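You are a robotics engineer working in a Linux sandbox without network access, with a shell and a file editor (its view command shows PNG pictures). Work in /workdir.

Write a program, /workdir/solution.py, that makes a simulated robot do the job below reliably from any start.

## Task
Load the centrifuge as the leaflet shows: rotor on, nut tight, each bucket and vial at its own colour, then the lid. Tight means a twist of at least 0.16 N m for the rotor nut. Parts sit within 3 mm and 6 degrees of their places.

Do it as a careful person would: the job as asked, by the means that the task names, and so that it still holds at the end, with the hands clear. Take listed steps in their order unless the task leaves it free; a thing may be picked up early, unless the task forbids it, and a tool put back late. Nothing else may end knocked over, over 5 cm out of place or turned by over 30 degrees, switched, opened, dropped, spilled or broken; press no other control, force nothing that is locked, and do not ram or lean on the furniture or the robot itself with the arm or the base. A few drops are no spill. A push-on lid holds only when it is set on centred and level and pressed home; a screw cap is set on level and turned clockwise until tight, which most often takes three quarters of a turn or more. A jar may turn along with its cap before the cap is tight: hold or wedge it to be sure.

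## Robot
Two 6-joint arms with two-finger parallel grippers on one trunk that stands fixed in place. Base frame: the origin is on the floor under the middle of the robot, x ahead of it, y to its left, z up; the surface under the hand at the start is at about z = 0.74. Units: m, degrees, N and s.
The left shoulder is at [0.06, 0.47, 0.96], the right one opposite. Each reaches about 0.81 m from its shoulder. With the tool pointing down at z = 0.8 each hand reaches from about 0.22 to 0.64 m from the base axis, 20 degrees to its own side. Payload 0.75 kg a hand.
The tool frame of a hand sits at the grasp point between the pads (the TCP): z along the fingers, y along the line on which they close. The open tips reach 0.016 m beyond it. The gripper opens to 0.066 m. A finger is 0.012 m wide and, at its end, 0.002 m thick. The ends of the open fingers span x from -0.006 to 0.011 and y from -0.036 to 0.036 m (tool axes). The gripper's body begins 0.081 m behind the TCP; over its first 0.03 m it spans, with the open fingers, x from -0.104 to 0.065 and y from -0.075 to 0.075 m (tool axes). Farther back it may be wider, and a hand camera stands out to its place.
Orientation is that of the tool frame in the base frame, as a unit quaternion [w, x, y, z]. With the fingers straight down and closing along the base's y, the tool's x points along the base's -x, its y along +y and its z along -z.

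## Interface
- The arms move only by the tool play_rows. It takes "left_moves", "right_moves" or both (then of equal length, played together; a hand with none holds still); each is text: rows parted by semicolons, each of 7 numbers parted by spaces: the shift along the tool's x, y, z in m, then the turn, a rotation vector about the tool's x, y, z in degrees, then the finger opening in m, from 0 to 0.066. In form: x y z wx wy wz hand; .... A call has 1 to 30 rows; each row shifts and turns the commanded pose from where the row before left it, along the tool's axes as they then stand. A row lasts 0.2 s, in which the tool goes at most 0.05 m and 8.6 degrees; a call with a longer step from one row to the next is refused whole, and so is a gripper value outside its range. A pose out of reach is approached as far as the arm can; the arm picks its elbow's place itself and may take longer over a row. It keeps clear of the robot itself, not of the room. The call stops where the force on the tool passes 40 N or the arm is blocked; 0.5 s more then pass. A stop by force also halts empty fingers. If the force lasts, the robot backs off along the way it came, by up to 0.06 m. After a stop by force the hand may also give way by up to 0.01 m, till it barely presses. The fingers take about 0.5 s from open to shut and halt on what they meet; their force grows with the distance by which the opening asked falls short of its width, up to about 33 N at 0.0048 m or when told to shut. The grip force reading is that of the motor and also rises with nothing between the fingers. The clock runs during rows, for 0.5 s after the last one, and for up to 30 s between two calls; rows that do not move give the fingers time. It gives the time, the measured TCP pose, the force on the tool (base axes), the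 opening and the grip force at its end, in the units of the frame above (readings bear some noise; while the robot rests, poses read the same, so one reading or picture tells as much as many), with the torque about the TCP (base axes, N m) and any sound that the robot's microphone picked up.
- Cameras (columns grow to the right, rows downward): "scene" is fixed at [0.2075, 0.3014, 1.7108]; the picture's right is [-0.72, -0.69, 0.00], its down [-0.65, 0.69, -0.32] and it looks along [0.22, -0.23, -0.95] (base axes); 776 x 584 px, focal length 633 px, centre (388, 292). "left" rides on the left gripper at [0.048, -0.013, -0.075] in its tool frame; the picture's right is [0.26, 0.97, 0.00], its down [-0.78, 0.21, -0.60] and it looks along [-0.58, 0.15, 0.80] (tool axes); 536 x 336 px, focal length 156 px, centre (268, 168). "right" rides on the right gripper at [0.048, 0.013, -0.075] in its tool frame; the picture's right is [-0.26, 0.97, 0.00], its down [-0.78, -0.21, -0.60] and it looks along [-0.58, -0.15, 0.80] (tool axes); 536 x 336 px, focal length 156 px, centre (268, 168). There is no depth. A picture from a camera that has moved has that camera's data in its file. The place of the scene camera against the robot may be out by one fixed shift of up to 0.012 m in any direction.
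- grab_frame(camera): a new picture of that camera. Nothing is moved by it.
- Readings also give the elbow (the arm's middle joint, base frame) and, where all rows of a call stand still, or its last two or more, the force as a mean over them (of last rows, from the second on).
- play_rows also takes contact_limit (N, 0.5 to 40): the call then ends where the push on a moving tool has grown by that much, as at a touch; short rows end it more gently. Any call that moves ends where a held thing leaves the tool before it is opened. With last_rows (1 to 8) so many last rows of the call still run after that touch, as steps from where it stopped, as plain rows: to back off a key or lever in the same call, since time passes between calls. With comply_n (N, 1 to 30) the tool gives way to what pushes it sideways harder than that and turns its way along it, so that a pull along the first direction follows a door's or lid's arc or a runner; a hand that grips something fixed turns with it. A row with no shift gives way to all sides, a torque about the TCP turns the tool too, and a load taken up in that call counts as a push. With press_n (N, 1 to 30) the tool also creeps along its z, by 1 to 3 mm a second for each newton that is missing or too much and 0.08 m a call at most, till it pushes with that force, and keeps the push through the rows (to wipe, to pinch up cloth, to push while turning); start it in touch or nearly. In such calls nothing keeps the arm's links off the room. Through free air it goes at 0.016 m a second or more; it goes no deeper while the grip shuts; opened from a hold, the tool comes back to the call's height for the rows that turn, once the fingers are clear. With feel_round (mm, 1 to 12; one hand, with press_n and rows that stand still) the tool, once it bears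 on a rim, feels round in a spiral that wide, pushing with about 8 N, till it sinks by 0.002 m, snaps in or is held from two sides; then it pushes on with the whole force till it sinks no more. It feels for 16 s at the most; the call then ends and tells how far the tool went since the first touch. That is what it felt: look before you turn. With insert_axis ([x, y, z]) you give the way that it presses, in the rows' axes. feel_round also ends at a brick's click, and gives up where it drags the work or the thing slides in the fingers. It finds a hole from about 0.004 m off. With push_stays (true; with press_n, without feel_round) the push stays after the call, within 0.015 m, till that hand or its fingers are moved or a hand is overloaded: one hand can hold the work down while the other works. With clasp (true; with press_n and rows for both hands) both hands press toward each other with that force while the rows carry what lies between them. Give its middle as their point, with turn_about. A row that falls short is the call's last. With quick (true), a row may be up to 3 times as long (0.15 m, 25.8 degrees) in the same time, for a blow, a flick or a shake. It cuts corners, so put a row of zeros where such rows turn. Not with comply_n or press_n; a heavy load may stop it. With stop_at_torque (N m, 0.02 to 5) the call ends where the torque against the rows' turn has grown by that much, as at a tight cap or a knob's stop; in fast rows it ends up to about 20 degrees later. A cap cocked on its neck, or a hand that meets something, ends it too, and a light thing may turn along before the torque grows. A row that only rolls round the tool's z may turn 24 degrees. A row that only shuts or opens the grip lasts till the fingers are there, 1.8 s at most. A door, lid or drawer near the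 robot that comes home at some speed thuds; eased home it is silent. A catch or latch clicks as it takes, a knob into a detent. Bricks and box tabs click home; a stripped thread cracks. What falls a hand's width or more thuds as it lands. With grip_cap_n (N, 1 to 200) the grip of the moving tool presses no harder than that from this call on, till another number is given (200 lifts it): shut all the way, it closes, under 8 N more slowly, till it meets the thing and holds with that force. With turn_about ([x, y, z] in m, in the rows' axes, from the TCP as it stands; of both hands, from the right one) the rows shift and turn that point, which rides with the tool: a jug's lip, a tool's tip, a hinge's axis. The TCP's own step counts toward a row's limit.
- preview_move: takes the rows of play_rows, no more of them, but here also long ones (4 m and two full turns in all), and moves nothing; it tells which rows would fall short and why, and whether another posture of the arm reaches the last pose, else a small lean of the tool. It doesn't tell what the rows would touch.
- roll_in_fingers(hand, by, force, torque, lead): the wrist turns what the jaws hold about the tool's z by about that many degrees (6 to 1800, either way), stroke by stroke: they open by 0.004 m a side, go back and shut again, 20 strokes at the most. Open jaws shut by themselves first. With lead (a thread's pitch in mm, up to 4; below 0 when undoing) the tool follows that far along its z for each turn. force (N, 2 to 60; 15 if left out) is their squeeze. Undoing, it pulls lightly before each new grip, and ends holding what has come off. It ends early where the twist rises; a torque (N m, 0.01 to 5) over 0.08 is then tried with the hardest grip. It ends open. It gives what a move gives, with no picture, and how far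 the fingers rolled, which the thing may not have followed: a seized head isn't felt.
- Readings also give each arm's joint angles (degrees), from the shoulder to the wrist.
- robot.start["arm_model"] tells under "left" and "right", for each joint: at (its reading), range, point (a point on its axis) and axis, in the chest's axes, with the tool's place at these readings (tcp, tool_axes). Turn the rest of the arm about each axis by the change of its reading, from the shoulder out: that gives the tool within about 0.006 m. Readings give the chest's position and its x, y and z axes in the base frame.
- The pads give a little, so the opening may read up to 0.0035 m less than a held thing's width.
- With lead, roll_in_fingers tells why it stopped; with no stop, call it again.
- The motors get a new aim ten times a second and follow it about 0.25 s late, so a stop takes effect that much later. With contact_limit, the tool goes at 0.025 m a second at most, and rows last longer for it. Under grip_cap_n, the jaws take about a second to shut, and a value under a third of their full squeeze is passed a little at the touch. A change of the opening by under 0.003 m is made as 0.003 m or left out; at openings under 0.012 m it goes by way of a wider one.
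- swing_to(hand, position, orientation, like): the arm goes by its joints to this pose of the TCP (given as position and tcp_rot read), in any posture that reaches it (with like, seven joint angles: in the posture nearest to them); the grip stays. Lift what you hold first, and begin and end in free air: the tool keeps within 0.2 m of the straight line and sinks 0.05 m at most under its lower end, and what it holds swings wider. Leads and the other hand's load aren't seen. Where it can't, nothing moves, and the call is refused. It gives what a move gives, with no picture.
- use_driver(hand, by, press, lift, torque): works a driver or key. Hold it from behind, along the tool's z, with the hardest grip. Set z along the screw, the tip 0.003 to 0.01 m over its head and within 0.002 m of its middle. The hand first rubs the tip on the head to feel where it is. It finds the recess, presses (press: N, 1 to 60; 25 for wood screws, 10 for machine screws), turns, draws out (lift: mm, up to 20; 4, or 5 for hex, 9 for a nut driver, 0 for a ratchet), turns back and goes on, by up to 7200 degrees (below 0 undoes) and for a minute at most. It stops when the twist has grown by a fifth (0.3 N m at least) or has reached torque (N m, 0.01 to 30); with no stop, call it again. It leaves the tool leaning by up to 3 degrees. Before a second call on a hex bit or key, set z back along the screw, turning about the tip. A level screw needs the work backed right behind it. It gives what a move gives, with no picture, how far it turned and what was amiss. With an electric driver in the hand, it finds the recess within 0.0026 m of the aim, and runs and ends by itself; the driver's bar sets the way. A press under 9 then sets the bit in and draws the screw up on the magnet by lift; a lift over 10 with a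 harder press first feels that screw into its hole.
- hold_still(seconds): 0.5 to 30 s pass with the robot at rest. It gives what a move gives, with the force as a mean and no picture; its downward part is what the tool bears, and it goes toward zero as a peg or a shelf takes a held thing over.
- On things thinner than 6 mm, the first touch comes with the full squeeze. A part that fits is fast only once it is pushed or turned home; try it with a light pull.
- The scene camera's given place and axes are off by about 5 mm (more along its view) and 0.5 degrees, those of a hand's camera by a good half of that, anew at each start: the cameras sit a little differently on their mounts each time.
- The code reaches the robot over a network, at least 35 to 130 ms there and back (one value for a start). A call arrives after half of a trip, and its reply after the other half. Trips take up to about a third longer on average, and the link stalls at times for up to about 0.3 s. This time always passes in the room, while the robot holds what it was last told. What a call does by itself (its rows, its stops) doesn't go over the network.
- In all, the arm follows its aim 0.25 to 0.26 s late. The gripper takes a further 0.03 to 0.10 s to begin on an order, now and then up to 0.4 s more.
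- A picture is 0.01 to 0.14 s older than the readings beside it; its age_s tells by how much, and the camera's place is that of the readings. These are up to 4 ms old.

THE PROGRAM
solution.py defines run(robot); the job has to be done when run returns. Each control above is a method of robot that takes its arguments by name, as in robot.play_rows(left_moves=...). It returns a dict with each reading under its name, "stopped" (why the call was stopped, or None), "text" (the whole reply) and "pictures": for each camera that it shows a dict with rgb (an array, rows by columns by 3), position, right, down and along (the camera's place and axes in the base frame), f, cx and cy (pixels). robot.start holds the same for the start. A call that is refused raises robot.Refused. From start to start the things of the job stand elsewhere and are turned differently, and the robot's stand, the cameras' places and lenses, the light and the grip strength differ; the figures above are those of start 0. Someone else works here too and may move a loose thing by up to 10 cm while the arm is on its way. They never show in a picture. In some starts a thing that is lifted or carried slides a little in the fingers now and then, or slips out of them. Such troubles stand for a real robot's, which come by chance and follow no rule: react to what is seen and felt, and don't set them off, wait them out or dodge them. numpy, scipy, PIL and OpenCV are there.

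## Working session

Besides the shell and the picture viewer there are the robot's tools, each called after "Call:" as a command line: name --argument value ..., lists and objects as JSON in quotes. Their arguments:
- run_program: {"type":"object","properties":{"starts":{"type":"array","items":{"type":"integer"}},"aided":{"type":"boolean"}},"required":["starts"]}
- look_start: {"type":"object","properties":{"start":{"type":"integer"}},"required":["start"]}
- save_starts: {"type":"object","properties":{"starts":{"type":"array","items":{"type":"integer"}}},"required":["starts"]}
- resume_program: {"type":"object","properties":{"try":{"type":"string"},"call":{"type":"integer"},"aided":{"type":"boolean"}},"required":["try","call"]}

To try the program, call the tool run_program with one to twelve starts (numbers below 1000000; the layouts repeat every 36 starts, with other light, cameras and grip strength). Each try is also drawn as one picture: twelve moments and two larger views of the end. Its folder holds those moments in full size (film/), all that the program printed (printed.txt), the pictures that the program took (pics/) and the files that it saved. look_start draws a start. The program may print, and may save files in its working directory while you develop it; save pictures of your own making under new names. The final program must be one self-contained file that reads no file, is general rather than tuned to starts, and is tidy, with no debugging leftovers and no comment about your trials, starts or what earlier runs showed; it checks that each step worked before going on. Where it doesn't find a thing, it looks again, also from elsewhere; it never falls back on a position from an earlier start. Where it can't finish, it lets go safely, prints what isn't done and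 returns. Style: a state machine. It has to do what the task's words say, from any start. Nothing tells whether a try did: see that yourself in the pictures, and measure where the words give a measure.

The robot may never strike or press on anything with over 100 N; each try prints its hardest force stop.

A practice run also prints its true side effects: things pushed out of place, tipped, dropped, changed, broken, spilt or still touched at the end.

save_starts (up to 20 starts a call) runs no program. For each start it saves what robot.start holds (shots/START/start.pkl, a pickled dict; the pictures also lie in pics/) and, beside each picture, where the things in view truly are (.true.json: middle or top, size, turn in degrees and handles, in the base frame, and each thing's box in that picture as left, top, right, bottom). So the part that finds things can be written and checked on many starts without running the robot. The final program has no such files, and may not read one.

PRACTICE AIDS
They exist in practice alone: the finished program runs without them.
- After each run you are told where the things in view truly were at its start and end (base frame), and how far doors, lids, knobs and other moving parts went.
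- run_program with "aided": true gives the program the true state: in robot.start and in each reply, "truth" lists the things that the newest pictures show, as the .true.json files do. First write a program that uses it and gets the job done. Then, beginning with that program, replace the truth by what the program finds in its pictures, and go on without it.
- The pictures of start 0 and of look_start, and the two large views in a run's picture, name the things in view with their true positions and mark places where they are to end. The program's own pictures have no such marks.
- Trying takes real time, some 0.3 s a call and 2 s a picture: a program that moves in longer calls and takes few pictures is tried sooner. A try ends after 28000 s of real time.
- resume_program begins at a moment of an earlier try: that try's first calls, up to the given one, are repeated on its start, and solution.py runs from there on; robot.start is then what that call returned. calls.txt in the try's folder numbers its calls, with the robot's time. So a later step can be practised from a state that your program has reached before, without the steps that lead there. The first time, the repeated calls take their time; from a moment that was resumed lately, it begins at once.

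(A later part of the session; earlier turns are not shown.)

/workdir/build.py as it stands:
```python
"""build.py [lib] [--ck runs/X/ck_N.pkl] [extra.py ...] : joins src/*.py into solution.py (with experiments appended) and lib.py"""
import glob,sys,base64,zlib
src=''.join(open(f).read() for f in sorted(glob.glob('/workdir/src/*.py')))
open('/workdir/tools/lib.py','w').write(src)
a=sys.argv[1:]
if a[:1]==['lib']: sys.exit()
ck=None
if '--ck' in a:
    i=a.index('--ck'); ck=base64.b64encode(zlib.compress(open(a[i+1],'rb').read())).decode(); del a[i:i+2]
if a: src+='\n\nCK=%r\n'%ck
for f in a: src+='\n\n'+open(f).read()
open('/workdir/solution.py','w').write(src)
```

Call:
run_program --starts '[108,109,110,111,112,113,114,115,116,117,118,119]' --aided true

```text
start 108: the program ran to its end; ended at 24 s after 17 calls; force stops 0; side effects: none; picture: runs/017_start108/film.png
truly, at the start (base frame, m): white centrifuge middle [0.484, 0.048, 0.814], turned -91.0 degrees; rotor middle [0.553, -0.174, 0.762], turned -74.0 degrees; red bucket middle [0.43, -0.111, 0.773], turned 89.0 degrees; red vial middle [0.402, 0.197, 0.78], turned 89.0 degrees; red bucket middle [0.368, -0.208, 0.773], turned 36.0 degrees; red vial middle [0.319, 0.174, 0.78], turned 133.0 degrees; blue bucket middle [0.429, -0.176, 0.773], turned 89.0 degrees; blue vial middle [0.273, 0.209, 0.748], turned 112.0 degrees; blue bucket middle [0.325, -0.066, 0.773], turned 125.0 degrees; blue vial middle [0.402, 0.249, 0.78], turned 89.0 degrees; centrifuge lid middle [0.58, 0.287, 0.778], turned -66.0 degrees; rotor nut middle [0.347, 0.304, 0.758], turned -148.0 degrees; green kit board middle [0.462, 0.049, 0.758], turned -91.0 degrees
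truly, at the end (base frame, m): white centrifuge middle [0.484, 0.048, 0.814], turned -91.0 degrees; rotor middle [0.553, -0.174, 0.762], turned -74.0 degrees; red bucket middle [0.43, -0.111, 0.773], turned 89.0 degrees; red vial middle [0.402, 0.197, 0.78], turned 89.0 degrees; red bucket middle [0.368, -0.208, 0.773], turned 36.0 degrees; red vial middle [0.319, 0.174, 0.78], turned 133.0 degrees; blue bucket middle [0.429, -0.176, 0.773], turned 89.0 degrees; blue vial middle [0.273, 0.209, 0.748], turned 112.0 degrees; blue bucket middle [0.325, -0.066, 0.773], turned 125.0 degrees; blue vial middle [0.402, 0.249, 0.78], turned 89.0 degrees; centrifuge lid middle [0.58, 0.287, 0.778], turned -66.0 degrees; rotor nut middle [0.347, 0.304, 0.758], turned -148.0 degrees; brown mailer left front ear middle [0.318, -0.505, 0.741], turned to -0.0 degrees (shut 90.0, open 0.0); brown mailer left wall top middle [0.415, -0.465, 0.741], turned to 0.0 degrees (shut 90.0, open 0.0); brown mailer left inner wall middle [0.415, -0.431, 0.741], turned to 0.0 degrees (shut 90.0, open 0.0); brown mailer left outer wall middle [0.415, -0.5, 0.741], turned to 0.0 degrees (shut 90.0, open 0.0)
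truly, parts that move: brown mailer left front ear turns from 90 (shut) to 0 (open) degrees: -0 at the start, -0 to -0 on the way, -0 at the end; brown mailer left wall top turns from 90 (shut) to 0 (open) degrees: 0 at the start, 0 to 0 on the way, 0 at the end; brown mailer left inner wall turns from 90 (shut) to 0 (open) degrees: 0 at the start, 0 to 0 on the way, 0 at the end; brown mailer left outer wall turns from 90 (shut) to 0 (open) degrees: 0 at the start, 0 to 0 on the way, 0 at the end
left mount True
right mount True
  7  look 112/118 d[10.4  6.4  0.2][-0.9  0.  -3.8] sd[1.9 2.  0.9]
  9  look 90/102 d[ 1.4 -0.7  0.8][-0.4  0.5 -0.2] sd[0.8 1.2 0.4]
 11  look 63/67 d[-1.9  0.5  0.9][ 0.1  0.  -0. ] sd[1.2 1.8 1.1]
 14  look 73/78 d[10.  15.1  1.9][ 2.4 -2.   2.7] sd[4.1 3.6 1.1]
 16  look 159/200 d[-0.4 -0.8 -3. ][ 0.1 -0.4  0.2] sd[0.6 0.7 0.4]

start 109: the program ran to its end; ended at 25 s after 17 calls; force stops 0; side effects: none; picture: runs/017_start109/film.png
truly, at the start (base frame, m): white centrifuge middle [0.53, 0.054, 0.814], turned -92.0 degrees; rotor middle [0.575, -0.129, 0.762], turned 98.0 degrees; red bucket middle [0.473, -0.104, 0.773], turned 88.0 degrees; red vial middle [0.45, 0.205, 0.78], turned 88.0 degrees; red bucket middle [0.369, -0.183, 0.773], turned -165.0 degrees; red vial middle [0.363, 0.216, 0.78], turned -68.0 degrees; blue bucket middle [0.471, -0.169, 0.773], turned 88.0 degrees; blue vial middle [0.379, 0.251, 0.78], turned -28.0 degrees; blue bucket middle [0.372, -0.068, 0.773], turned 2.0 degrees; blue vial middle [0.452, 0.257, 0.78], turned 88.0 degrees; centrifuge lid middle [0.578, 0.291, 0.778], turned -98.0 degrees; rotor nut middle [0.423, 0.368, 0.753], turned 160.0 degrees; green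 kit board middle [0.508, 0.055, 0.758], turned -92.0 degrees; green lead middle [0.639, 0.445, 0.743]; purple lead middle [0.64, 0.55, 0.743]; sample label middle [0.586, -0.335, 0.815], turned -90.0 degrees
truly, at the end (base frame, m): white centrifuge middle [0.53, 0.054, 0.814], turned -92.0 degrees; rotor middle [0.575, -0.129, 0.762], turned 98.0 degrees; red bucket middle [0.473, -0.104, 0.773], turned 88.0 degrees; red vial middle [0.45, 0.205, 0.78], turned 88.0 degrees; red bucket middle [0.369, -0.183, 0.773], turned -165.0 degrees; red vial middle [0.363, 0.216, 0.78], turned -68.0 degrees; blue bucket middle [0.471, -0.169, 0.773], turned 88.0 degrees; blue vial middle [0.379, 0.251, 0.78], turned -28.0 degrees; blue bucket middle [0.372, -0.068, 0.773], turned 2.0 degrees; blue vial middle [0.452, 0.257, 0.78], turned 88.0 degrees; centrifuge lid middle [0.578, 0.291, 0.778], turned -98.0 degrees; rotor nut middle [0.423, 0.368, 0.753], turned 160.0 degrees; brown mailer left front ear middle [0.368, -0.505, 0.741], turned to -0.0 degrees (shut 90.0, open 0.0); brown mailer left wall top middle [0.465, -0.465, 0.741], turned to 0.0 degrees (shut 90.0, open 0.0); brown mailer left inner wall middle [0.465, -0.431, 0.741], turned to 0.0 degrees (shut 90.0, open 0.0); brown mailer left outer wall middle [0.465, -0.5, 0.741], turned to 0.0 degrees (shut 90.0, open 0.0)
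truly, parts that move: brown mailer left front ear turns from 90 (shut) to 0 (open) degrees: -0 at the start, -0 to -0 on the way, -0 at the end; brown mailer left wall top turns from 90 (shut) to 0 (open) degrees: 0 at the start, 0 to 0 on the way, 0 at the end; brown mailer left inner wall turns from 90 (shut) to 0 (open) degrees: 0 at the start, 0 to 0 on the way, 0 at the end; brown mailer left outer wall turns from 90 (shut) to 0 (open) degrees: 0 at the start, 0 to 0 on the way, 0 at the end
left mount True
right mount True
  7  look 86/87 d[ 6.7 -1.6  0.8][-0.4 -1.2 -4.1] sd[2.8 2.6 1.1]
  9  look 108/133 d[-1.3 -3.2 -1. ][ 0.2 -0.6  0.1] sd[0.7 0.9 0.4]
 11  look 53/53 d[1.1 0.2 0. ][ 0.  -0.1 -0.2] sd[1.6 1.2 2.4]
 14  look 122/124 d[0.5 1.3 1.1][ 1.   1.6 -2.7] sd[1.9 2.4 1.2]
 16  look 147/177 d[-0.5 -4.5 -0.7][ 0.5 -0.8  0.4] sd[0.5 0.7 0.4]

start 110: the program ran to its end; ended at 24 s after 17 calls; force stops 0; side effects: none; picture: runs/017_start110/film.png
truly, at the start (base frame, m): white centrifuge middle [0.518, 0.0, 0.814], turned -90.0 degrees; rotor middle [0.61, -0.207, 0.762], turned -3.0 degrees; red bucket middle [0.465, -0.16, 0.773], turned 90.0 degrees; red vial middle [0.433, 0.148, 0.78], turned 90.0 degrees; red bucket middle [0.345, -0.244, 0.773], turned -128.0 degrees; red vial middle [0.324, 0.173, 0.77], turned -168.0 degrees; blue bucket middle [0.444, -0.292, 0.773], turned 162.0 degrees; blue vial middle [0.399, 0.241, 0.78], turned 49.0 degrees; blue bucket middle [0.351, -0.172, 0.773], turned 15.0 degrees; blue vial middle [0.433, 0.2, 0.78], turned 90.0 degrees; centrifuge lid middle [0.589, 0.257, 0.778], turned 87.0 degrees; rotor nut middle [0.429, 0.31, 0.75], turned -38.0 degrees; green kit board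 middle [0.495, 0.0, 0.758], turned -90.0 degrees; sample label middle [0.586, -0.385, 0.815], turned -90.0 degrees; label feeder middle [0.621, -0.385, 0.777], turned -90.0 degrees
truly, at the end (base frame, m): white centrifuge middle [0.518, 0.0, 0.814], turned -90.0 degrees; rotor middle [0.61, -0.207, 0.762], turned -3.0 degrees; red bucket middle [0.465, -0.16, 0.773], turned 90.0 degrees; red vial middle [0.433, 0.148, 0.78], turned 90.0 degrees; red bucket middle [0.345, -0.244, 0.773], turned -128.0 degrees; red vial middle [0.324, 0.173, 0.77], turned -168.0 degrees; blue bucket middle [0.444, -0.292, 0.773], turned 162.0 degrees; blue vial middle [0.399, 0.241, 0.78], turned 49.0 degrees; blue bucket middle [0.351, -0.172, 0.773], turned 15.0 degrees; blue vial middle [0.433, 0.2, 0.78], turned 90.0 degrees; centrifuge lid middle [0.589, 0.257, 0.778], turned 87.0 degrees; rotor nut middle [0.429, 0.31, 0.75], turned -38.0 degrees; brown mailer left front ear middle [0.368, -0.555, 0.741], turned to -0.0 degrees (shut 90.0, open 0.0); brown mailer left inner wall middle [0.465, -0.481, 0.741], turned to 0.0 degrees (shut 90.0, open 0.0); brown mailer left wall top middle [0.465, -0.515, 0.741], turned to 0.0 degrees (shut 90.0, open 0.0); brown mailer left outer wall middle [0.465, -0.55, 0.741], turned to 0.0 degrees (shut 90.0, open 0.0)
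truly, parts that move: brown mailer left front ear turns from 90 (shut) to 0 (open) degrees: -0 at the start, -0 to -0 on the way, -0 at the end; brown mailer left inner wall turns from 90 (shut) to 0 (open) degrees: 0 at the start, 0 to 0 on the way, 0 at the end; brown mailer left wall top turns from 90 (shut) to 0 (open) degrees: 0 at the start, 0 to 0 on the way, 0 at the end; brown mailer left outer wall turns from 90 (shut) to 0 (open) degrees: 0 at the start, 0 to 0 on the way, 0 at the end
left mount True
right mount True
  7  look 106/108 d[-3.2 -4.2  0.9][-1.2 -0.2 -1.5] sd[2.  2.3 1.1]
  9  look 118/130 d[-0.2  3.8 -0.4][-0.4 -0.4 -0.3] sd[0.6 0.8 0.4]
 11  look 59/66 d[-2.1  0.3  0.1][ 0.1  0.1 -0.1] sd[1.3 1.1 1. ]
 14  look 121/134 d[ 4.2 -5.6  3.1][-1.3  0.7 -2.3] sd[1.6 2.9 1.2]
 16  look 135/163 d[-1.9  3.1 -2.2][-0.5 -0.9 -0.2] sd[0.6 0.9 0.4]

start 111: the program ran to its end; ended at 24 s after 17 calls; force stops 0; side effects: none; picture: runs/017_start111/film.png
truly, at the start (base frame, m): white centrifuge middle [0.482, 0.074, 0.814], turned -86.0 degrees; rotor middle [0.588, -0.122, 0.762], turned 155.0 degrees; red bucket middle [0.441, -0.089, 0.773], turned 94.0 degrees; red vial middle [0.388, 0.216, 0.78], turned 94.0 degrees; red bucket middle [0.306, -0.221, 0.763], turned 44.0 degrees; red vial middle [0.26, 0.198, 0.748], turned -91.0 degrees; blue bucket middle [0.445, -0.154, 0.773], turned 94.0 degrees; blue vial middle [0.325, 0.308, 0.78], turned 43.0 degrees; blue bucket middle [0.379, -0.093, 0.773], turned 94.0 degrees; blue vial middle [0.384, 0.268, 0.78], turned 94.0 degrees; centrifuge lid middle [0.529, 0.294, 0.778], turned 90.0 degrees; rotor nut middle [0.367, 0.329, 0.758], turned 94.0 degrees;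 green kit board middle [0.46, 0.073, 0.758], turned -86.0 degrees; sample label middle [0.536, -0.335, 0.815], turned -90.0 degrees; label feeder middle [0.571, -0.335, 0.777], turned -90.0 degrees; green lead middle [0.589, 0.445, 0.743]
truly, at the end (base frame, m): white centrifuge middle [0.482, 0.074, 0.814], turned -86.0 degrees; rotor middle [0.588, -0.122, 0.762], turned 155.0 degrees; red bucket middle [0.441, -0.089, 0.773], turned 94.0 degrees; red vial middle [0.388, 0.216, 0.78], turned 94.0 degrees; red bucket middle [0.306, -0.221, 0.763], turned 44.0 degrees; red vial middle [0.26, 0.198, 0.748], turned -91.0 degrees; blue bucket middle [0.445, -0.154, 0.773], turned 94.0 degrees; blue vial middle [0.325, 0.308, 0.78], turned 43.0 degrees; blue bucket middle [0.379, -0.093, 0.773], turned 94.0 degrees; blue vial middle [0.384, 0.268, 0.78], turned 94.0 degrees; centrifuge lid middle [0.529, 0.294, 0.778], turned 90.0 degrees; rotor nut middle [0.367, 0.329, 0.758], turned 94.0 degrees; brown mailer left front ear middle [0.318, -0.505, 0.741], turned to -0.0 degrees (shut 90.0, open 0.0); brown mailer left wall top middle [0.415, -0.465, 0.741], turned to 0.0 degrees (shut 90.0, open 0.0); brown mailer left inner wall middle [0.415, -0.431, 0.741], turned to 0.0 degrees (shut 90.0, open 0.0); brown mailer left outer wall middle [0.415, -0.5, 0.741], turned to 0.0 degrees (shut 90.0, open 0.0)
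truly, parts that move: brown mailer left front ear turns from 90 (shut) to 0 (open) degrees: -0 at the start, -0 to -0 on the way, -0 at the end; brown mailer left wall top turns from 90 (shut) to 0 (open) degrees: 0 at the start, 0 to 0 on the way, 0 at the end; brown mailer left inner wall turns from 90 (shut) to 0 (open) degrees: 0 at the start, 0 to 0 on the way, 0 at the end; brown mailer left outer wall turns from 90 (shut) to 0 (open) degrees: 0 at the start, 0 to 0 on the way, 0 at the end
left mount True
right mount True
  7  look 114/123 d[ 9.4 12.5  2.5][ 4.4  0.7 -6.4] sd[1.9 2.  1. ]
  9  look 127/146 d[-0.1 -4.2 -0.3][ 0.1  0.5 -0.2] sd[0.6 0.8 0.3]
 11  look 102/119 d[-2.4 -0.5 -0.5][-0.   0.1 -0. ] sd[0.7 1.3 0.6]
 14  look 105/112 d[0.3 1.2 3.2][ 1.2  2.6 -5.7] sd[2.  2.7 1.3]
 16  look 161/195 d[ 1.3 -3.3 -0.4][0.7 0.2 0.1] sd[0.6 0.6 0.5]

start 112: the program ran to its end; ended at 27 s after 19 calls; force stops 0; side effects: none; picture: runs/017_start112/film.png
truly, at the start (base frame, m): white centrifuge middle [0.554, 0.01, 0.814], turned -85.0 degrees; rotor middle [0.636, -0.184, 0.762], turned -50.0 degrees; red bucket middle [0.515, -0.154, 0.773], turned 95.0 degrees; red vial middle [0.457, 0.15, 0.78], turned 95.0 degrees; red bucket middle [0.432, -0.236, 0.773], turned -112.0 degrees; red vial middle [0.348, 0.169, 0.77], turned 147.0 degrees; blue bucket middle [0.52, -0.219, 0.773], turned 95.0 degrees; blue vial middle [0.367, 0.216, 0.78], turned -70.0 degrees; blue bucket middle [0.351, -0.133, 0.753], turned 175.0 degrees; blue vial middle [0.453, 0.202, 0.78], turned 95.0 degrees; centrifuge lid middle [0.581, 0.224, 0.778], turned 95.0 degrees; rotor nut middle [0.375, 0.305, 0.752], turned 160.0 degrees; green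 kit board middle [0.531, 0.008, 0.758], turned -85.0 degrees; sample label middle [0.586, -0.385, 0.815], turned -90.0 degrees; label feeder middle [0.621, -0.385, 0.777], turned -90.0 degrees; brown mailer left inner wall middle [0.465, -0.481, 0.741], turned to 0.0 degrees (shut 90.0, open 0.0)
truly, at the end (base frame, m): white centrifuge middle [0.554, 0.01, 0.814], turned -85.0 degrees; rotor middle [0.636, -0.184, 0.762], turned -50.0 degrees; red bucket middle [0.515, -0.154, 0.773], turned 95.0 degrees; red vial middle [0.457, 0.15, 0.78], turned 95.0 degrees; red bucket middle [0.432, -0.236, 0.773], turned -112.0 degrees; red vial middle [0.348, 0.169, 0.77], turned 147.0 degrees; blue bucket middle [0.52, -0.219, 0.773], turned 95.0 degrees; blue vial middle [0.367, 0.216, 0.78], turned -70.0 degrees; blue bucket middle [0.351, -0.133, 0.753], turned 175.0 degrees; blue vial middle [0.453, 0.202, 0.78], turned 95.0 degrees; centrifuge lid middle [0.581, 0.224, 0.778], turned 95.0 degrees; rotor nut middle [0.375, 0.305, 0.752], turned 160.0 degrees; brown mailer left front ear middle [0.368, -0.555, 0.741], turned to -0.0 degrees (shut 90.0, open 0.0); brown mailer left inner wall middle [0.465, -0.481, 0.741], turned to 0.0 degrees (shut 90.0, open 0.0); brown mailer left wall top middle [0.465, -0.515, 0.741], turned to 0.0 degrees (shut 90.0, open 0.0); brown mailer left outer wall middle [0.465, -0.55, 0.741], turned to 0.0 degrees (shut 90.0, open 0.0)
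truly, parts that move: brown mailer left inner wall turns from 90 (shut) to 0 (open) degrees: 0 at the start, 0 to 0 on the way, 0 at the end; brown mailer left front ear turns from 90 (shut) to 0 (open) degrees: -0 at the start, -0 to -0 on the way, -0 at the end; brown mailer left wall top turns from 90 (shut) to 0 (open) degrees: 0 at the start, 0 to 0 on the way, 0 at the end; brown mailer left outer wall turns from 90 (shut) to 0 (open) degrees: 0 at the start, 0 to 0 on the way, 0 at the end
left mount True
right mount True
  7  look 103/107 d[-3.9 -6.3  1.8][ 0.2 -1.6  2.8] sd[2.  2.1 1.2]
  9  look 218/225 d[-1.9  1.3 -1.8][ 0.3 -1.3  0. ] sd[0.5 0.7 0.4]
 11  look 33/34 d[-2.3  0.6  0.7][-0.   0.1  0.2] sd[1.3 1.4 1.3]
 14  look 97/107 d[-2.7 -5.6  4.1][-0.7  1.9  2.7] sd[1.9 3.6 1.3]
 16  look 132/151 d[-0.7 -0.6 -2.7][-0.2 -0.5 -0. ] sd[0.5 0.7 0.3]
 18  look 74/77 d[-1.7 -0.5 -1.4][-0.3  0.1  0.2] sd[1.5 2.  1.6]

start 113: the program ran to its end; ended at 22 s after 15 calls; force stops 0; side effects: none; picture: runs/017_start113/film.png
truly, at the start (base frame, m): white centrifuge middle [0.533, 0.001, 0.814], turned -90.0 degrees; rotor middle [0.6, -0.199, 0.762], turned -55.0 degrees; red bucket middle [0.482, -0.16, 0.773], turned 90.0 degrees; red vial middle [0.447, 0.148, 0.78], turned 90.0 degrees; red bucket middle [0.426, -0.255, 0.773], turned 112.0 degrees; red vial middle [0.351, 0.132, 0.78], turned -40.0 degrees; blue bucket middle [0.482, -0.225, 0.773], turned 90.0 degrees; blue vial middle [0.354, 0.252, 0.78], turned 26.0 degrees; blue bucket middle [0.34, -0.175, 0.763], turned 111.0 degrees; blue vial middle [0.447, 0.2, 0.78], turned 90.0 degrees; centrifuge lid middle [0.645, 0.244, 0.776], turned -166.0 degrees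; rotor nut middle [0.412, 0.268, 0.758], turned -155.0 degrees; green kit board middle [0.51, 0.0, 0.758], turned -90.0 degrees; sample label middle [0.586, -0.385, 0.815], turned -90.0 degrees
truly, at the end (base frame, m): white centrifuge middle [0.533, 0.001, 0.814], turned -90.0 degrees; rotor middle [0.6, -0.199, 0.762], turned -55.0 degrees; red bucket middle [0.482, -0.16, 0.773], turned 90.0 degrees; red vial middle [0.447, 0.148, 0.78], turned 90.0 degrees; red bucket middle [0.426, -0.255, 0.773], turned 112.0 degrees; red vial middle [0.351, 0.132, 0.78], turned -40.0 degrees; blue bucket middle [0.482, -0.225, 0.773], turned 90.0 degrees; blue vial middle [0.354, 0.252, 0.78], turned 26.0 degrees; blue bucket middle [0.34, -0.175, 0.763], turned 111.0 degrees; blue vial middle [0.447, 0.2, 0.78], turned 90.0 degrees; centrifuge lid middle [0.645, 0.244, 0.776], turned -166.0 degrees; rotor nut middle [0.412, 0.268, 0.758], turned -155.0 degrees; brown mailer left front ear middle [0.368, -0.555, 0.741], turned to -0.0 degrees (shut 90.0, open 0.0); brown mailer left inner wall middle [0.465, -0.481, 0.741], turned to 0.0 degrees (shut 90.0, open 0.0); brown mailer left wall top middle [0.465, -0.515, 0.741], turned to 0.0 degrees (shut 90.0, open 0.0); brown mailer left outer wall middle [0.465, -0.55, 0.741], turned to 0.0 degrees (shut 90.0, open 0.0)
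truly, parts that move: brown mailer left front ear turns from 90 (shut) to 0 (open) degrees: -0 at the start, -0 to -0 on the way, -0 at the end; brown mailer left inner wall turns from 90 (shut) to 0 (open) degrees: 0 at the start, 0 to 0 on the way, 0 at the end; brown mailer left wall top turns from 90 (shut) to 0 (open) degrees: 0 at the start, 0 to 0 on the way, 0 at the end; brown mailer left outer wall turns from 90 (shut) to 0 (open) degrees: 0 at the start, 0 to 0 on the way, 0 at the end
left mount True
right mount True
  7  look 110/116 d[2.  8.3 1.3][-2.6  2.2  0.3] sd[1.9 2.1 1. ]
  9  look 202/205 d[1.3 1.2 1. ][-0.9  0.1 -0.7] sd[0.6 0.8 0.5]
 12  look 60/63 d[ 1.9 19.2  2.8][ 3.8 -1.  -4. ] sd[4.7 3.9 1.6]
 14  look 173/214 d[-3.1 -4.  -4.3][-0.2 -1.9  0.2] sd[0.5 0.6 0.4]

start 114: the program ran to its end; ended at 21 s after 15 calls; force stops 0; side effects: none; picture: runs/017_start114/film.png
truly, at the start (base frame, m): white centrifuge middle [0.536, 0.069, 0.814], turned -89.0 degrees; rotor middle [0.664, -0.154, 0.762], turned -54.0 degrees; red bucket middle [0.486, -0.092, 0.773], turned 91.0 degrees; red vial middle [0.45, 0.216, 0.78], turned 91.0 degrees; red bucket middle [0.391, -0.18, 0.773], turned -127.0 degrees; red vial middle [0.371, 0.239, 0.78], turned -90.0 degrees; blue bucket middle [0.453, -0.193, 0.773], turned -36.0 degrees; blue vial middle [0.361, 0.284, 0.78], turned 120.0 degrees; blue bucket middle [0.389, -0.075, 0.773], turned -30.0 degrees; blue vial middle [0.444, 0.313, 0.78], turned 8.0 degrees; centrifuge lid middle [0.579, 0.28, 0.778], turned 91.0 degrees; rotor nut middle [0.386, 0.36, 0.758], turned -49.0 degrees; green kit board middle [0.514, 0.068, 0.758], turned -89.0 degrees; sample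 label middle [0.586, -0.335, 0.815], turned -90.0 degrees; green lead middle [0.639, 0.445, 0.743]; label feeder middle [0.621, -0.335, 0.777], turned -90.0 degrees
truly, at the end (base frame, m): white centrifuge middle [0.536, 0.069, 0.814], turned -89.0 degrees; rotor middle [0.664, -0.154, 0.762], turned -54.0 degrees; red bucket middle [0.486, -0.092, 0.773], turned 91.0 degrees; red vial middle [0.45, 0.216, 0.78], turned 91.0 degrees; red bucket middle [0.391, -0.18, 0.773], turned -127.0 degrees; red vial middle [0.371, 0.239, 0.78], turned -90.0 degrees; blue bucket middle [0.453, -0.193, 0.773], turned -36.0 degrees; blue vial middle [0.361, 0.284, 0.78], turned 120.0 degrees; blue bucket middle [0.389, -0.075, 0.773], turned -30.0 degrees; blue vial middle [0.444, 0.313, 0.78], turned 8.0 degrees; centrifuge lid middle [0.579, 0.28, 0.778], turned 91.0 degrees; rotor nut middle [0.386, 0.36, 0.758], turned -49.0 degrees; brown mailer left front ear middle [0.368, -0.505, 0.741], turned to -0.0 degrees (shut 90.0, open 0.0); brown mailer left wall top middle [0.465, -0.465, 0.741], turned to 0.0 degrees (shut 90.0, open 0.0); brown mailer left inner wall middle [0.465, -0.431, 0.741], turned to 0.0 degrees (shut 90.0, open 0.0); brown mailer left outer wall middle [0.465, -0.5, 0.741], turned to 0.0 degrees (shut 90.0, open 0.0)
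truly, parts that move: brown mailer left inner wall turns from 90 (shut) to 0 (open) degrees: 0 at the start, 0 to 0 on the way, 0 at the end; brown mailer left front ear turns from 90 (shut) to 0 (open) degrees: -0 at the start, -0 to -0 on the way, -0 at the end; brown mailer left wall top turns from 90 (shut) to 0 (open) degrees: 0 at the start, 0 to 0 on the way, 0 at the end; brown mailer left outer wall turns from 90 (shut) to 0 (open) degrees: 0 at the start, 0 to 0 on the way, 0 at the end
left mount True
right mount True
  7  look 110/110 d[ 0.2 -1.6  1.1][ 1.1 -1.5 -4. ] sd[1.8 1.9 1.1]
  9  look 122/128 d[-1.3 -0.4 -1.3][ 0.1 -0.6  0. ] sd[0.6 0.8 0.4]
 12  look 125/136 d[-3.1 -3.3  1.4][-0.8  0.7  1.8] sd[0.9 2.5 0.9]
 14  look 150/185 d[ 0.4 -1.5 -1.8][ 0.  -0.1  0.2] sd[0.5 0.6 0.4]

start 115: the program ran to its end; ended at 21 s after 15 calls; force stops 0; side effects: none; picture: runs/017_start115/film.png
truly, at the start (base frame, m): white centrifuge middle [0.468, 0.05, 0.814], turned -90.0 degrees; rotor middle [0.564, -0.171, 0.762], turned -138.0 degrees; red bucket middle [0.415, -0.11, 0.773], turned 90.0 degrees; red vial middle [0.383, 0.198, 0.78], turned 90.0 degrees; red bucket middle [0.29, -0.233, 0.773], turned 130.0 degrees; red vial middle [0.273, 0.203, 0.77], turned 4.0 degrees; blue bucket middle [0.365, -0.205, 0.773], turned 149.0 degrees; blue vial middle [0.309, 0.244, 0.78], turned -160.0 degrees; blue bucket middle [0.326, -0.064, 0.773], turned -100.0 degrees; blue vial middle [0.39, 0.299, 0.78], turned 106.0 degrees; centrifuge lid middle [0.545, 0.288, 0.778], turned -60.0 degrees; rotor nut middle [0.304, 0.365, 0.748], turned 115.0 degrees; green kit board middle [0.445, 0.05, 0.758], turned -90.0 degrees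; sample label middle [0.536, -0.335, 0.815], turned -90.0 degrees; label feeder middle [0.571, -0.335, 0.777], turned -90.0 degrees; green lead middle [0.589, 0.445, 0.743]
truly, at the end (base frame, m): white centrifuge middle [0.468, 0.05, 0.814], turned -90.0 degrees; rotor middle [0.564, -0.171, 0.762], turned -138.0 degrees; red bucket middle [0.415, -0.11, 0.773], turned 90.0 degrees; red vial middle [0.383, 0.198, 0.78], turned 90.0 degrees; red bucket middle [0.29, -0.233, 0.773], turned 130.0 degrees; red vial middle [0.273, 0.203, 0.77], turned 4.0 degrees; blue bucket middle [0.365, -0.205, 0.773], turned 149.0 degrees; blue vial middle [0.309, 0.244, 0.78], turned -160.0 degrees; blue bucket middle [0.326, -0.064, 0.773], turned -100.0 degrees; blue vial middle [0.39, 0.299, 0.78], turned 106.0 degrees; centrifuge lid middle [0.545, 0.288, 0.778], turned -60.0 degrees; rotor nut middle [0.304, 0.365, 0.748], turned 115.0 degrees; brown mailer left front ear middle [0.318, -0.505, 0.741], turned to -0.0 degrees (shut 90.0, open 0.0); brown mailer left wall top middle [0.415, -0.465, 0.741], turned to 0.0 degrees (shut 90.0, open 0.0); brown mailer left inner wall middle [0.415, -0.431, 0.741], turned to 0.0 degrees (shut 90.0, open 0.0); brown mailer left outer wall middle [0.415, -0.5, 0.741], turned to 0.0 degrees (shut 90.0, open 0.0)
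truly, parts that move: brown mailer left front ear turns from 90 (shut) to 0 (open) degrees: -0 at the start, -0 to -0 on the way, -0 at the end; brown mailer left wall top turns from 90 (shut) to 0 (open) degrees: 0 at the start, 0 to 0 on the way, 0 at the end; brown mailer left inner wall turns from 90 (shut) to 0 (open) degrees: 0 at the start, 0 to 0 on the way, 0 at the end; brown mailer left outer wall turns from 90 (shut) to 0 (open) degrees: 0 at the start, 0 to 0 on the way, 0 at the end
left mount True
right mount True
  7  look 119/121 d[-7.4 -2.  -0.3][-0.5 -2.4 -0.6] sd[0.6 2.1 0.8]
  9  look 123/128 d[ 0.3  0.7 -0.9][ 0.2 -0.3 -0.1] sd[0.6 0.8 0.4]
 12  look 114/129 d[-8.3  3.   1.2][1.4 0.  0.6] sd[0.9 2.4 0.9]
 14  look 159/194 d[ 0.3 -2.4 -1.7][-0.2 -0.2  0. ] sd[0.5 0.7 0.4]

start 116: the program ran to its end; ended at 23 s after 17 calls; force stops 0; side effects: none; picture: runs/017_start116/film.png
truly, at the start (base frame, m): white centrifuge middle [0.46, -0.04, 0.814], turned -92.0 degrees; rotor middle [0.552, -0.269, 0.762], turned -106.0 degrees; red bucket middle [0.403, -0.199, 0.773], turned 88.0 degrees; red vial middle [0.363, 0.087, 0.78], turned 157.0 degrees; red bucket middle [0.319, -0.378, 0.753], turned -11.0 degrees; red vial middle [0.271, 0.135, 0.77], turned 60.0 degrees; blue bucket middle [0.398, -0.296, 0.773], turned 63.0 degrees; blue vial middle [0.331, 0.163, 0.78], turned 88.0 degrees; blue bucket middle [0.302, -0.203, 0.773], turned 84.0 degrees; blue vial middle [0.368, 0.191, 0.78], turned 113.0 degrees; centrifuge lid middle [0.545, 0.186, 0.778], turned 63.0 degrees; rotor nut middle [0.389, 0.248, 0.758], turned -16.0 degrees; green kit board middle [0.437, -0.04, 0.758], turned -92.0 degrees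; sample label middle [0.536, -0.435, 0.815], turned -90.0 degrees
truly, at the end (base frame, m): white centrifuge middle [0.46, -0.04, 0.814], turned -92.0 degrees; rotor middle [0.552, -0.269, 0.762], turned -106.0 degrees; red bucket middle [0.403, -0.199, 0.773], turned 88.0 degrees; red vial middle [0.363, 0.087, 0.78], turned 157.0 degrees; red bucket middle [0.319, -0.378, 0.753], turned -11.0 degrees; red vial middle [0.271, 0.135, 0.77], turned 60.0 degrees; blue bucket middle [0.398, -0.296, 0.773], turned 63.0 degrees; blue vial middle [0.331, 0.163, 0.78], turned 88.0 degrees; blue bucket middle [0.302, -0.203, 0.773], turned 84.0 degrees; blue vial middle [0.368, 0.191, 0.78], turned 113.0 degrees; centrifuge lid middle [0.545, 0.186, 0.778], turned 63.0 degrees; rotor nut middle [0.389, 0.248, 0.758], turned -16.0 degrees; sample label middle [0.536, -0.435, 0.815], turned -90.0 degrees; brown mailer left inner wall middle [0.415, -0.531, 0.741], turned to 0.0 degrees (shut 90.0, open 0.0); brown mailer left front ear middle [0.318, -0.605, 0.741], turned to -0.0 degrees (shut 90.0, open 0.0); brown mailer left wall top middle [0.415, -0.565, 0.741], turned to 0.0 degrees (shut 90.0, open 0.0)
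truly, parts that move: brown mailer left inner wall turns from 90 (shut) to 0 (open) degrees: 0 at the start, 0 to 0 on the way, 0 at the end; brown mailer left front ear turns from 90 (shut) to 0 (open) degrees: -0 at the start, -0 to -0 on the way, -0 at the end; brown mailer left wall top turns from 90 (shut) to 0 (open) degrees: 0 at the start, 0 to 0 on the way, 0 at the end
left mount True
right mount True
  7  look 93/95 d[-1.2 -8.9  2.5][ 0.3 -0.6  0.1] sd[2.1 2.4 1.1]
  9  look 147/152 d[-0.9  0.2 -1.2][ 0.2 -0.2  0.1] sd[0.6 0.8 0.4]
 12  look 111/124 d[-5.7 -4.5  2.8][ 0.9  1.6 -4.1] sd[1.3 3.1 1.2]
 14  look 139/170 d[ 1.9 -6.4 -2.2][ 1.1 -0.2  0.7] sd[0.6 0.9 0.3]
 16  look 112/155 d[-0.2  1.4 -1.5][-0.2  0.6  0.3] sd[0.7 0.8 0.6]

start 117: the program ran to its end; ended at 22 s after 15 calls; force stops 0; side effects: none; picture: runs/017_start117/film.png
truly, at the start (base frame, m): white centrifuge middle [0.554, 0.025, 0.814], turned -96.0 degrees; rotor middle [0.616, -0.2, 0.762], turned 103.0 degrees; red bucket middle [0.484, -0.128, 0.773], turned 84.0 degrees; red vial middle [0.486, 0.181, 0.78], turned 84.0 degrees; red bucket middle [0.329, -0.219, 0.763], turned 81.0 degrees; red vial middle [0.373, 0.177, 0.77], turned 34.0 degrees; blue bucket middle [0.485, -0.263, 0.773], turned -98.0 degrees; blue vial middle [0.443, 0.239, 0.78], turned 84.0 degrees; blue bucket middle [0.383, -0.137, 0.773], turned -112.0 degrees; blue vial middle [0.492, 0.233, 0.78], turned 84.0 degrees; centrifuge lid middle [0.623, 0.23, 0.778], turned 84.0 degrees; rotor nut middle [0.416, 0.303, 0.758], turned -3.0 degrees; green kit board middle [0.532, 0.027, 0.758], turned -96.0 degrees; sample label middle [0.586, -0.385, 0.815], turned -90.0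 degrees
truly, at the end (base frame, m): white centrifuge middle [0.554, 0.025, 0.814], turned -96.0 degrees; rotor middle [0.616, -0.2, 0.762], turned 103.0 degrees; red bucket middle [0.484, -0.128, 0.773], turned 84.0 degrees; red vial middle [0.486, 0.181, 0.78], turned 84.0 degrees; red bucket middle [0.329, -0.219, 0.763], turned 81.0 degrees; red vial middle [0.373, 0.177, 0.77], turned 34.0 degrees; blue bucket middle [0.485, -0.263, 0.773], turned -98.0 degrees; blue vial middle [0.443, 0.239, 0.78], turned 84.0 degrees; blue bucket middle [0.383, -0.137, 0.773], turned -112.0 degrees; blue vial middle [0.492, 0.233, 0.78], turned 84.0 degrees; centrifuge lid middle [0.623, 0.23, 0.778], turned 84.0 degrees; rotor nut middle [0.416, 0.303, 0.758], turned -3.0 degrees; brown mailer left front ear middle [0.368, -0.555, 0.741], turned to -0.0 degrees (shut 90.0, open 0.0); brown mailer left inner wall middle [0.465, -0.481, 0.741], turned to 0.0 degrees (shut 90.0, open 0.0); brown mailer left wall top middle [0.465, -0.515, 0.741], turned to 0.0 degrees (shut 90.0, open 0.0); brown mailer left outer wall middle [0.465, -0.55, 0.741], turned to 0.0 degrees (shut 90.0, open 0.0)
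truly, parts that move: brown mailer left front ear turns from 90 (shut) to 0 (open) degrees: -0 at the start, -0 to -0 on the way, -0 at the end; brown mailer left inner wall turns from 90 (shut) to 0 (open) degrees: 0 at the start, 0 to 0 on the way, 0 at the end; brown mailer left wall top turns from 90 (shut) to 0 (open) degrees: 0 at the start, 0 to 0 on the way, 0 at the end; brown mailer left outer wall turns from 90 (shut) to 0 (open) degrees: 0 at the start, 0 to 0 on the way, 0 at the end
left mount True
right mount True
  7  look 105/108 d[7.1 0.8 1.7][ 1.1 -2.3 -1.5] sd[1.8 2.3 1. ]
  9  look 116/126 d[-1.6 -0.  -1.6][ 0.1 -0.9 -0.1] sd[0.6 0.8 0.4]
 12  look 74/79 d[ 5.4 12.6  2.8][ 2.3 -1.4 -0.3] sd[3.3 3.4 1.3]
 14  look 136/176 d[-3.2  0.1 -3.5][-0.6 -1.4 -0.2] sd[0.6 0.7 0.4]

start 118: the program ran to its end; ended at 22 s after 15 calls; force stops 0; side effects: none; picture: runs/017_start118/film.png
truly, at the start (base frame, m): white centrifuge middle [0.522, -0.006, 0.814], turned -89.0 degrees; rotor middle [0.599, -0.229, 0.762], turned -105.0 degrees; red bucket middle [0.472, -0.166, 0.773], turned 91.0 degrees; red vial middle [0.432, 0.118, 0.78], turned 111.0 degrees; red bucket middle [0.394, -0.288, 0.773], turned -57.0 degrees; red vial middle [0.385, 0.14, 0.78], turned 91.0 degrees; blue bucket middle [0.447, -0.283, 0.773], turned 21.0 degrees; blue vial middle [0.326, 0.203, 0.77], turned 71.0 degrees; blue bucket middle [0.38, -0.193, 0.773], turned 147.0 degrees; blue vial middle [0.442, 0.237, 0.78], turned 110.0 degrees; centrifuge lid middle [0.569, 0.244, 0.778], turned 170.0 degrees; rotor nut middle [0.321, 0.285, 0.748], turned 174.0 degrees; green kit board middle [0.5, -0.006, 0.758], turned -89.0 degrees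; sample label middle [0.586, -0.385, 0.815], turned -90.0 degrees
truly, at the end (base frame, m): white centrifuge middle [0.522, -0.006, 0.814], turned -89.0 degrees; rotor middle [0.599, -0.229, 0.762], turned -105.0 degrees; red bucket middle [0.472, -0.166, 0.773], turned 91.0 degrees; red vial middle [0.432, 0.118, 0.78], turned 111.0 degrees; red bucket middle [0.394, -0.288, 0.773], turned -57.0 degrees; red vial middle [0.385, 0.14, 0.78], turned 91.0 degrees; blue bucket middle [0.447, -0.283, 0.773], turned 21.0 degrees; blue vial middle [0.326, 0.203, 0.77], turned 71.0 degrees; blue bucket middle [0.38, -0.193, 0.773], turned 147.0 degrees; blue vial middle [0.442, 0.237, 0.78], turned 110.0 degrees; centrifuge lid middle [0.569, 0.244, 0.778], turned 170.0 degrees; rotor nut middle [0.321, 0.285, 0.748], turned 174.0 degrees; brown mailer left front ear middle [0.368, -0.555, 0.741], turned to -0.0 degrees (shut 90.0, open 0.0); brown mailer left inner wall middle [0.465, -0.481, 0.741], turned to 0.0 degrees (shut 90.0, open 0.0); brown mailer left wall top middle [0.465, -0.515, 0.741], turned to 0.0 degrees (shut 90.0, open 0.0); brown mailer left outer wall middle [0.465, -0.55, 0.741], turned to 0.0 degrees (shut 90.0, open 0.0)
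truly, parts that move: brown mailer left front ear turns from 90 (shut) to 0 (open) degrees: -0 at the start, -0 to -0 on the way, -0 at the end; brown mailer left inner wall turns from 90 (shut) to 0 (open) degrees: 0 at the start, 0 to 0 on the way, 0 at the end; brown mailer left wall top turns from 90 (shut) to 0 (open) degrees: 0 at the start, 0 to 0 on the way, 0 at the end; brown mailer left outer wall turns from 90 (shut) to 0 (open) degrees: 0 at the start, 0 to 0 on the way, 0 at the end; brown mailer left back ear turns from 90 (shut) to 0 (open) degrees: 0 at the start, 0 to 0 on the way, 0 at the end
left mount True
right mount True
  7  look 120/127 d[-5.5  5.7  0.3][ 1.8 -0.5  1.2] sd[0.7 1.9 0.7]
  9  look 147/156 d[-0.2 -2.1  0. ][0.2 0.  0.2] sd[0.6 0.8 0.3]
 12  look 103/115 d[-2.6 -1.8  4.6][-1.5 -0.5 -0.1] sd[1.8 3.3 1.4]
 14  look 157/202 d[-3.9  1.5 -4.6][-1.3 -1.5 -0.5] sd[0.6 0.9 0.4]

start 119: the program ran to its end; ended at 25 s after 17 calls; force stops 0; side effects: none; picture: runs/017_start119/film.png
truly, at the start (base frame, m): white centrifuge middle [0.477, 0.106, 0.814], turned -96.0 degrees; rotor middle [0.566, -0.099, 0.762], turned -158.0 degrees; red bucket middle [0.408, -0.047, 0.773], turned 84.0 degrees; red vial middle [0.408, 0.262, 0.78], turned 84.0 degrees; red bucket middle [0.323, -0.167, 0.773], turned -8.0 degrees; red vial middle [0.318, 0.287, 0.78], turned -111.0 degrees; blue bucket middle [0.379, -0.168, 0.773], turned -8.0 degrees; blue vial middle [0.288, 0.349, 0.748], turned 80.0 degrees; blue bucket middle [0.284, -0.026, 0.773], turned -95.0 degrees; blue vial middle [0.414, 0.314, 0.78], turned 84.0 degrees; centrifuge lid middle [0.544, 0.311, 0.778], turned 84.0 degrees; rotor nut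 middle [0.349, 0.367, 0.758], turned -156.0 degrees; green kit board middle [0.454, 0.109, 0.758], turned -96.0 degrees; green lead middle [0.589, 0.495, 0.743]; sample label middle [0.536, -0.285, 0.815], turned -90.0 degrees
truly, at the end (base frame, m): white centrifuge middle [0.477, 0.106, 0.814], turned -96.0 degrees; rotor middle [0.566, -0.099, 0.762], turned -158.0 degrees; red bucket middle [0.408, -0.047, 0.773], turned 84.0 degrees; red vial middle [0.408, 0.262, 0.78], turned 84.0 degrees; red bucket middle [0.323, -0.167, 0.773], turned -8.0 degrees; red vial middle [0.318, 0.287, 0.78], turned -111.0 degrees; blue bucket middle [0.379, -0.168, 0.773], turned -8.0 degrees; blue vial middle [0.288, 0.349, 0.748], turned 80.0 degrees; blue bucket middle [0.284, -0.026, 0.773], turned -95.0 degrees; blue vial middle [0.414, 0.314, 0.78], turned 84.0 degrees; centrifuge lid middle [0.544, 0.311, 0.778], turned 84.0 degrees; rotor nut middle [0.349, 0.367, 0.758], turned -156.0 degrees; brown mailer left front ear middle [0.318, -0.455, 0.741], turned to -0.0 degrees (shut 90.0, open 0.0); brown mailer left outer wall middle [0.415, -0.45, 0.741], turned to 0.0 degrees (shut 90.0, open 0.0); brown mailer left wall top middle [0.415, -0.415, 0.741], turned to 0.0 degrees (shut 90.0, open 0.0); brown mailer left inner wall middle [0.415, -0.381, 0.741], turned to 0.0 degrees (shut 90.0, open 0.0)
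truly, parts that move: brown mailer left front ear turns from 90 (shut) to 0 (open) degrees: -0 at the start, -0 to -0 on the way, -0 at the end; brown mailer left outer wall turns from 90 (shut) to 0 (open) degrees: 0 at the start, 0 to 0 on the way, 0 at the end; brown mailer left wall top turns from 90 (shut) to 0 (open) degrees: 0 at the start, 0 to 0 on the way, 0 at the end; brown mailer front wall turns from 90 (shut) to 0 (open) degrees: 0 at the start, 0 to 0 on the way, 0 at the end; brown mailer left inner wall turns from 90 (shut) to 0 (open) degrees: 0 at the start, 0 to 0 on the way, 0 at the end
left mount True
right mount True
  7  look 108/108 d[-5.5 -6.9  1. ][-1.2 -1.2 -0.9] sd[1.9 2.2 1.2]
  9  look 108/128 d[-0.4  1.1 -0.7][ 0.2 -0.9  0.1] sd[0.7 0.9 0.6]
 11  look 47/61 d[-1.5  0.2 -0.2][ 0.1  0.2 -0.1] sd[1.9 1.8 2. ]
 14  look 124/127 d[-5.5  1.3  1.8][-0.4 -2.2 -0. ] sd[1.7 2.3 1.2]
 16  look 163/206 d[-0.4 -2.1 -5.3][-0.3  0.   0. ] sd[0.7 0.8 0.7]
```

```bash
cd /workdir && cat >> exp/harness.py <<'E'
import builtins
TRACE=open('trace.txt','w')
def print(*a,**k): builtins.print(*a,**k,file=TRACE,flush=True)
E
python build.py exp/harness.py exp/e1.py exp/e9.py
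```

```text
(no output)
```

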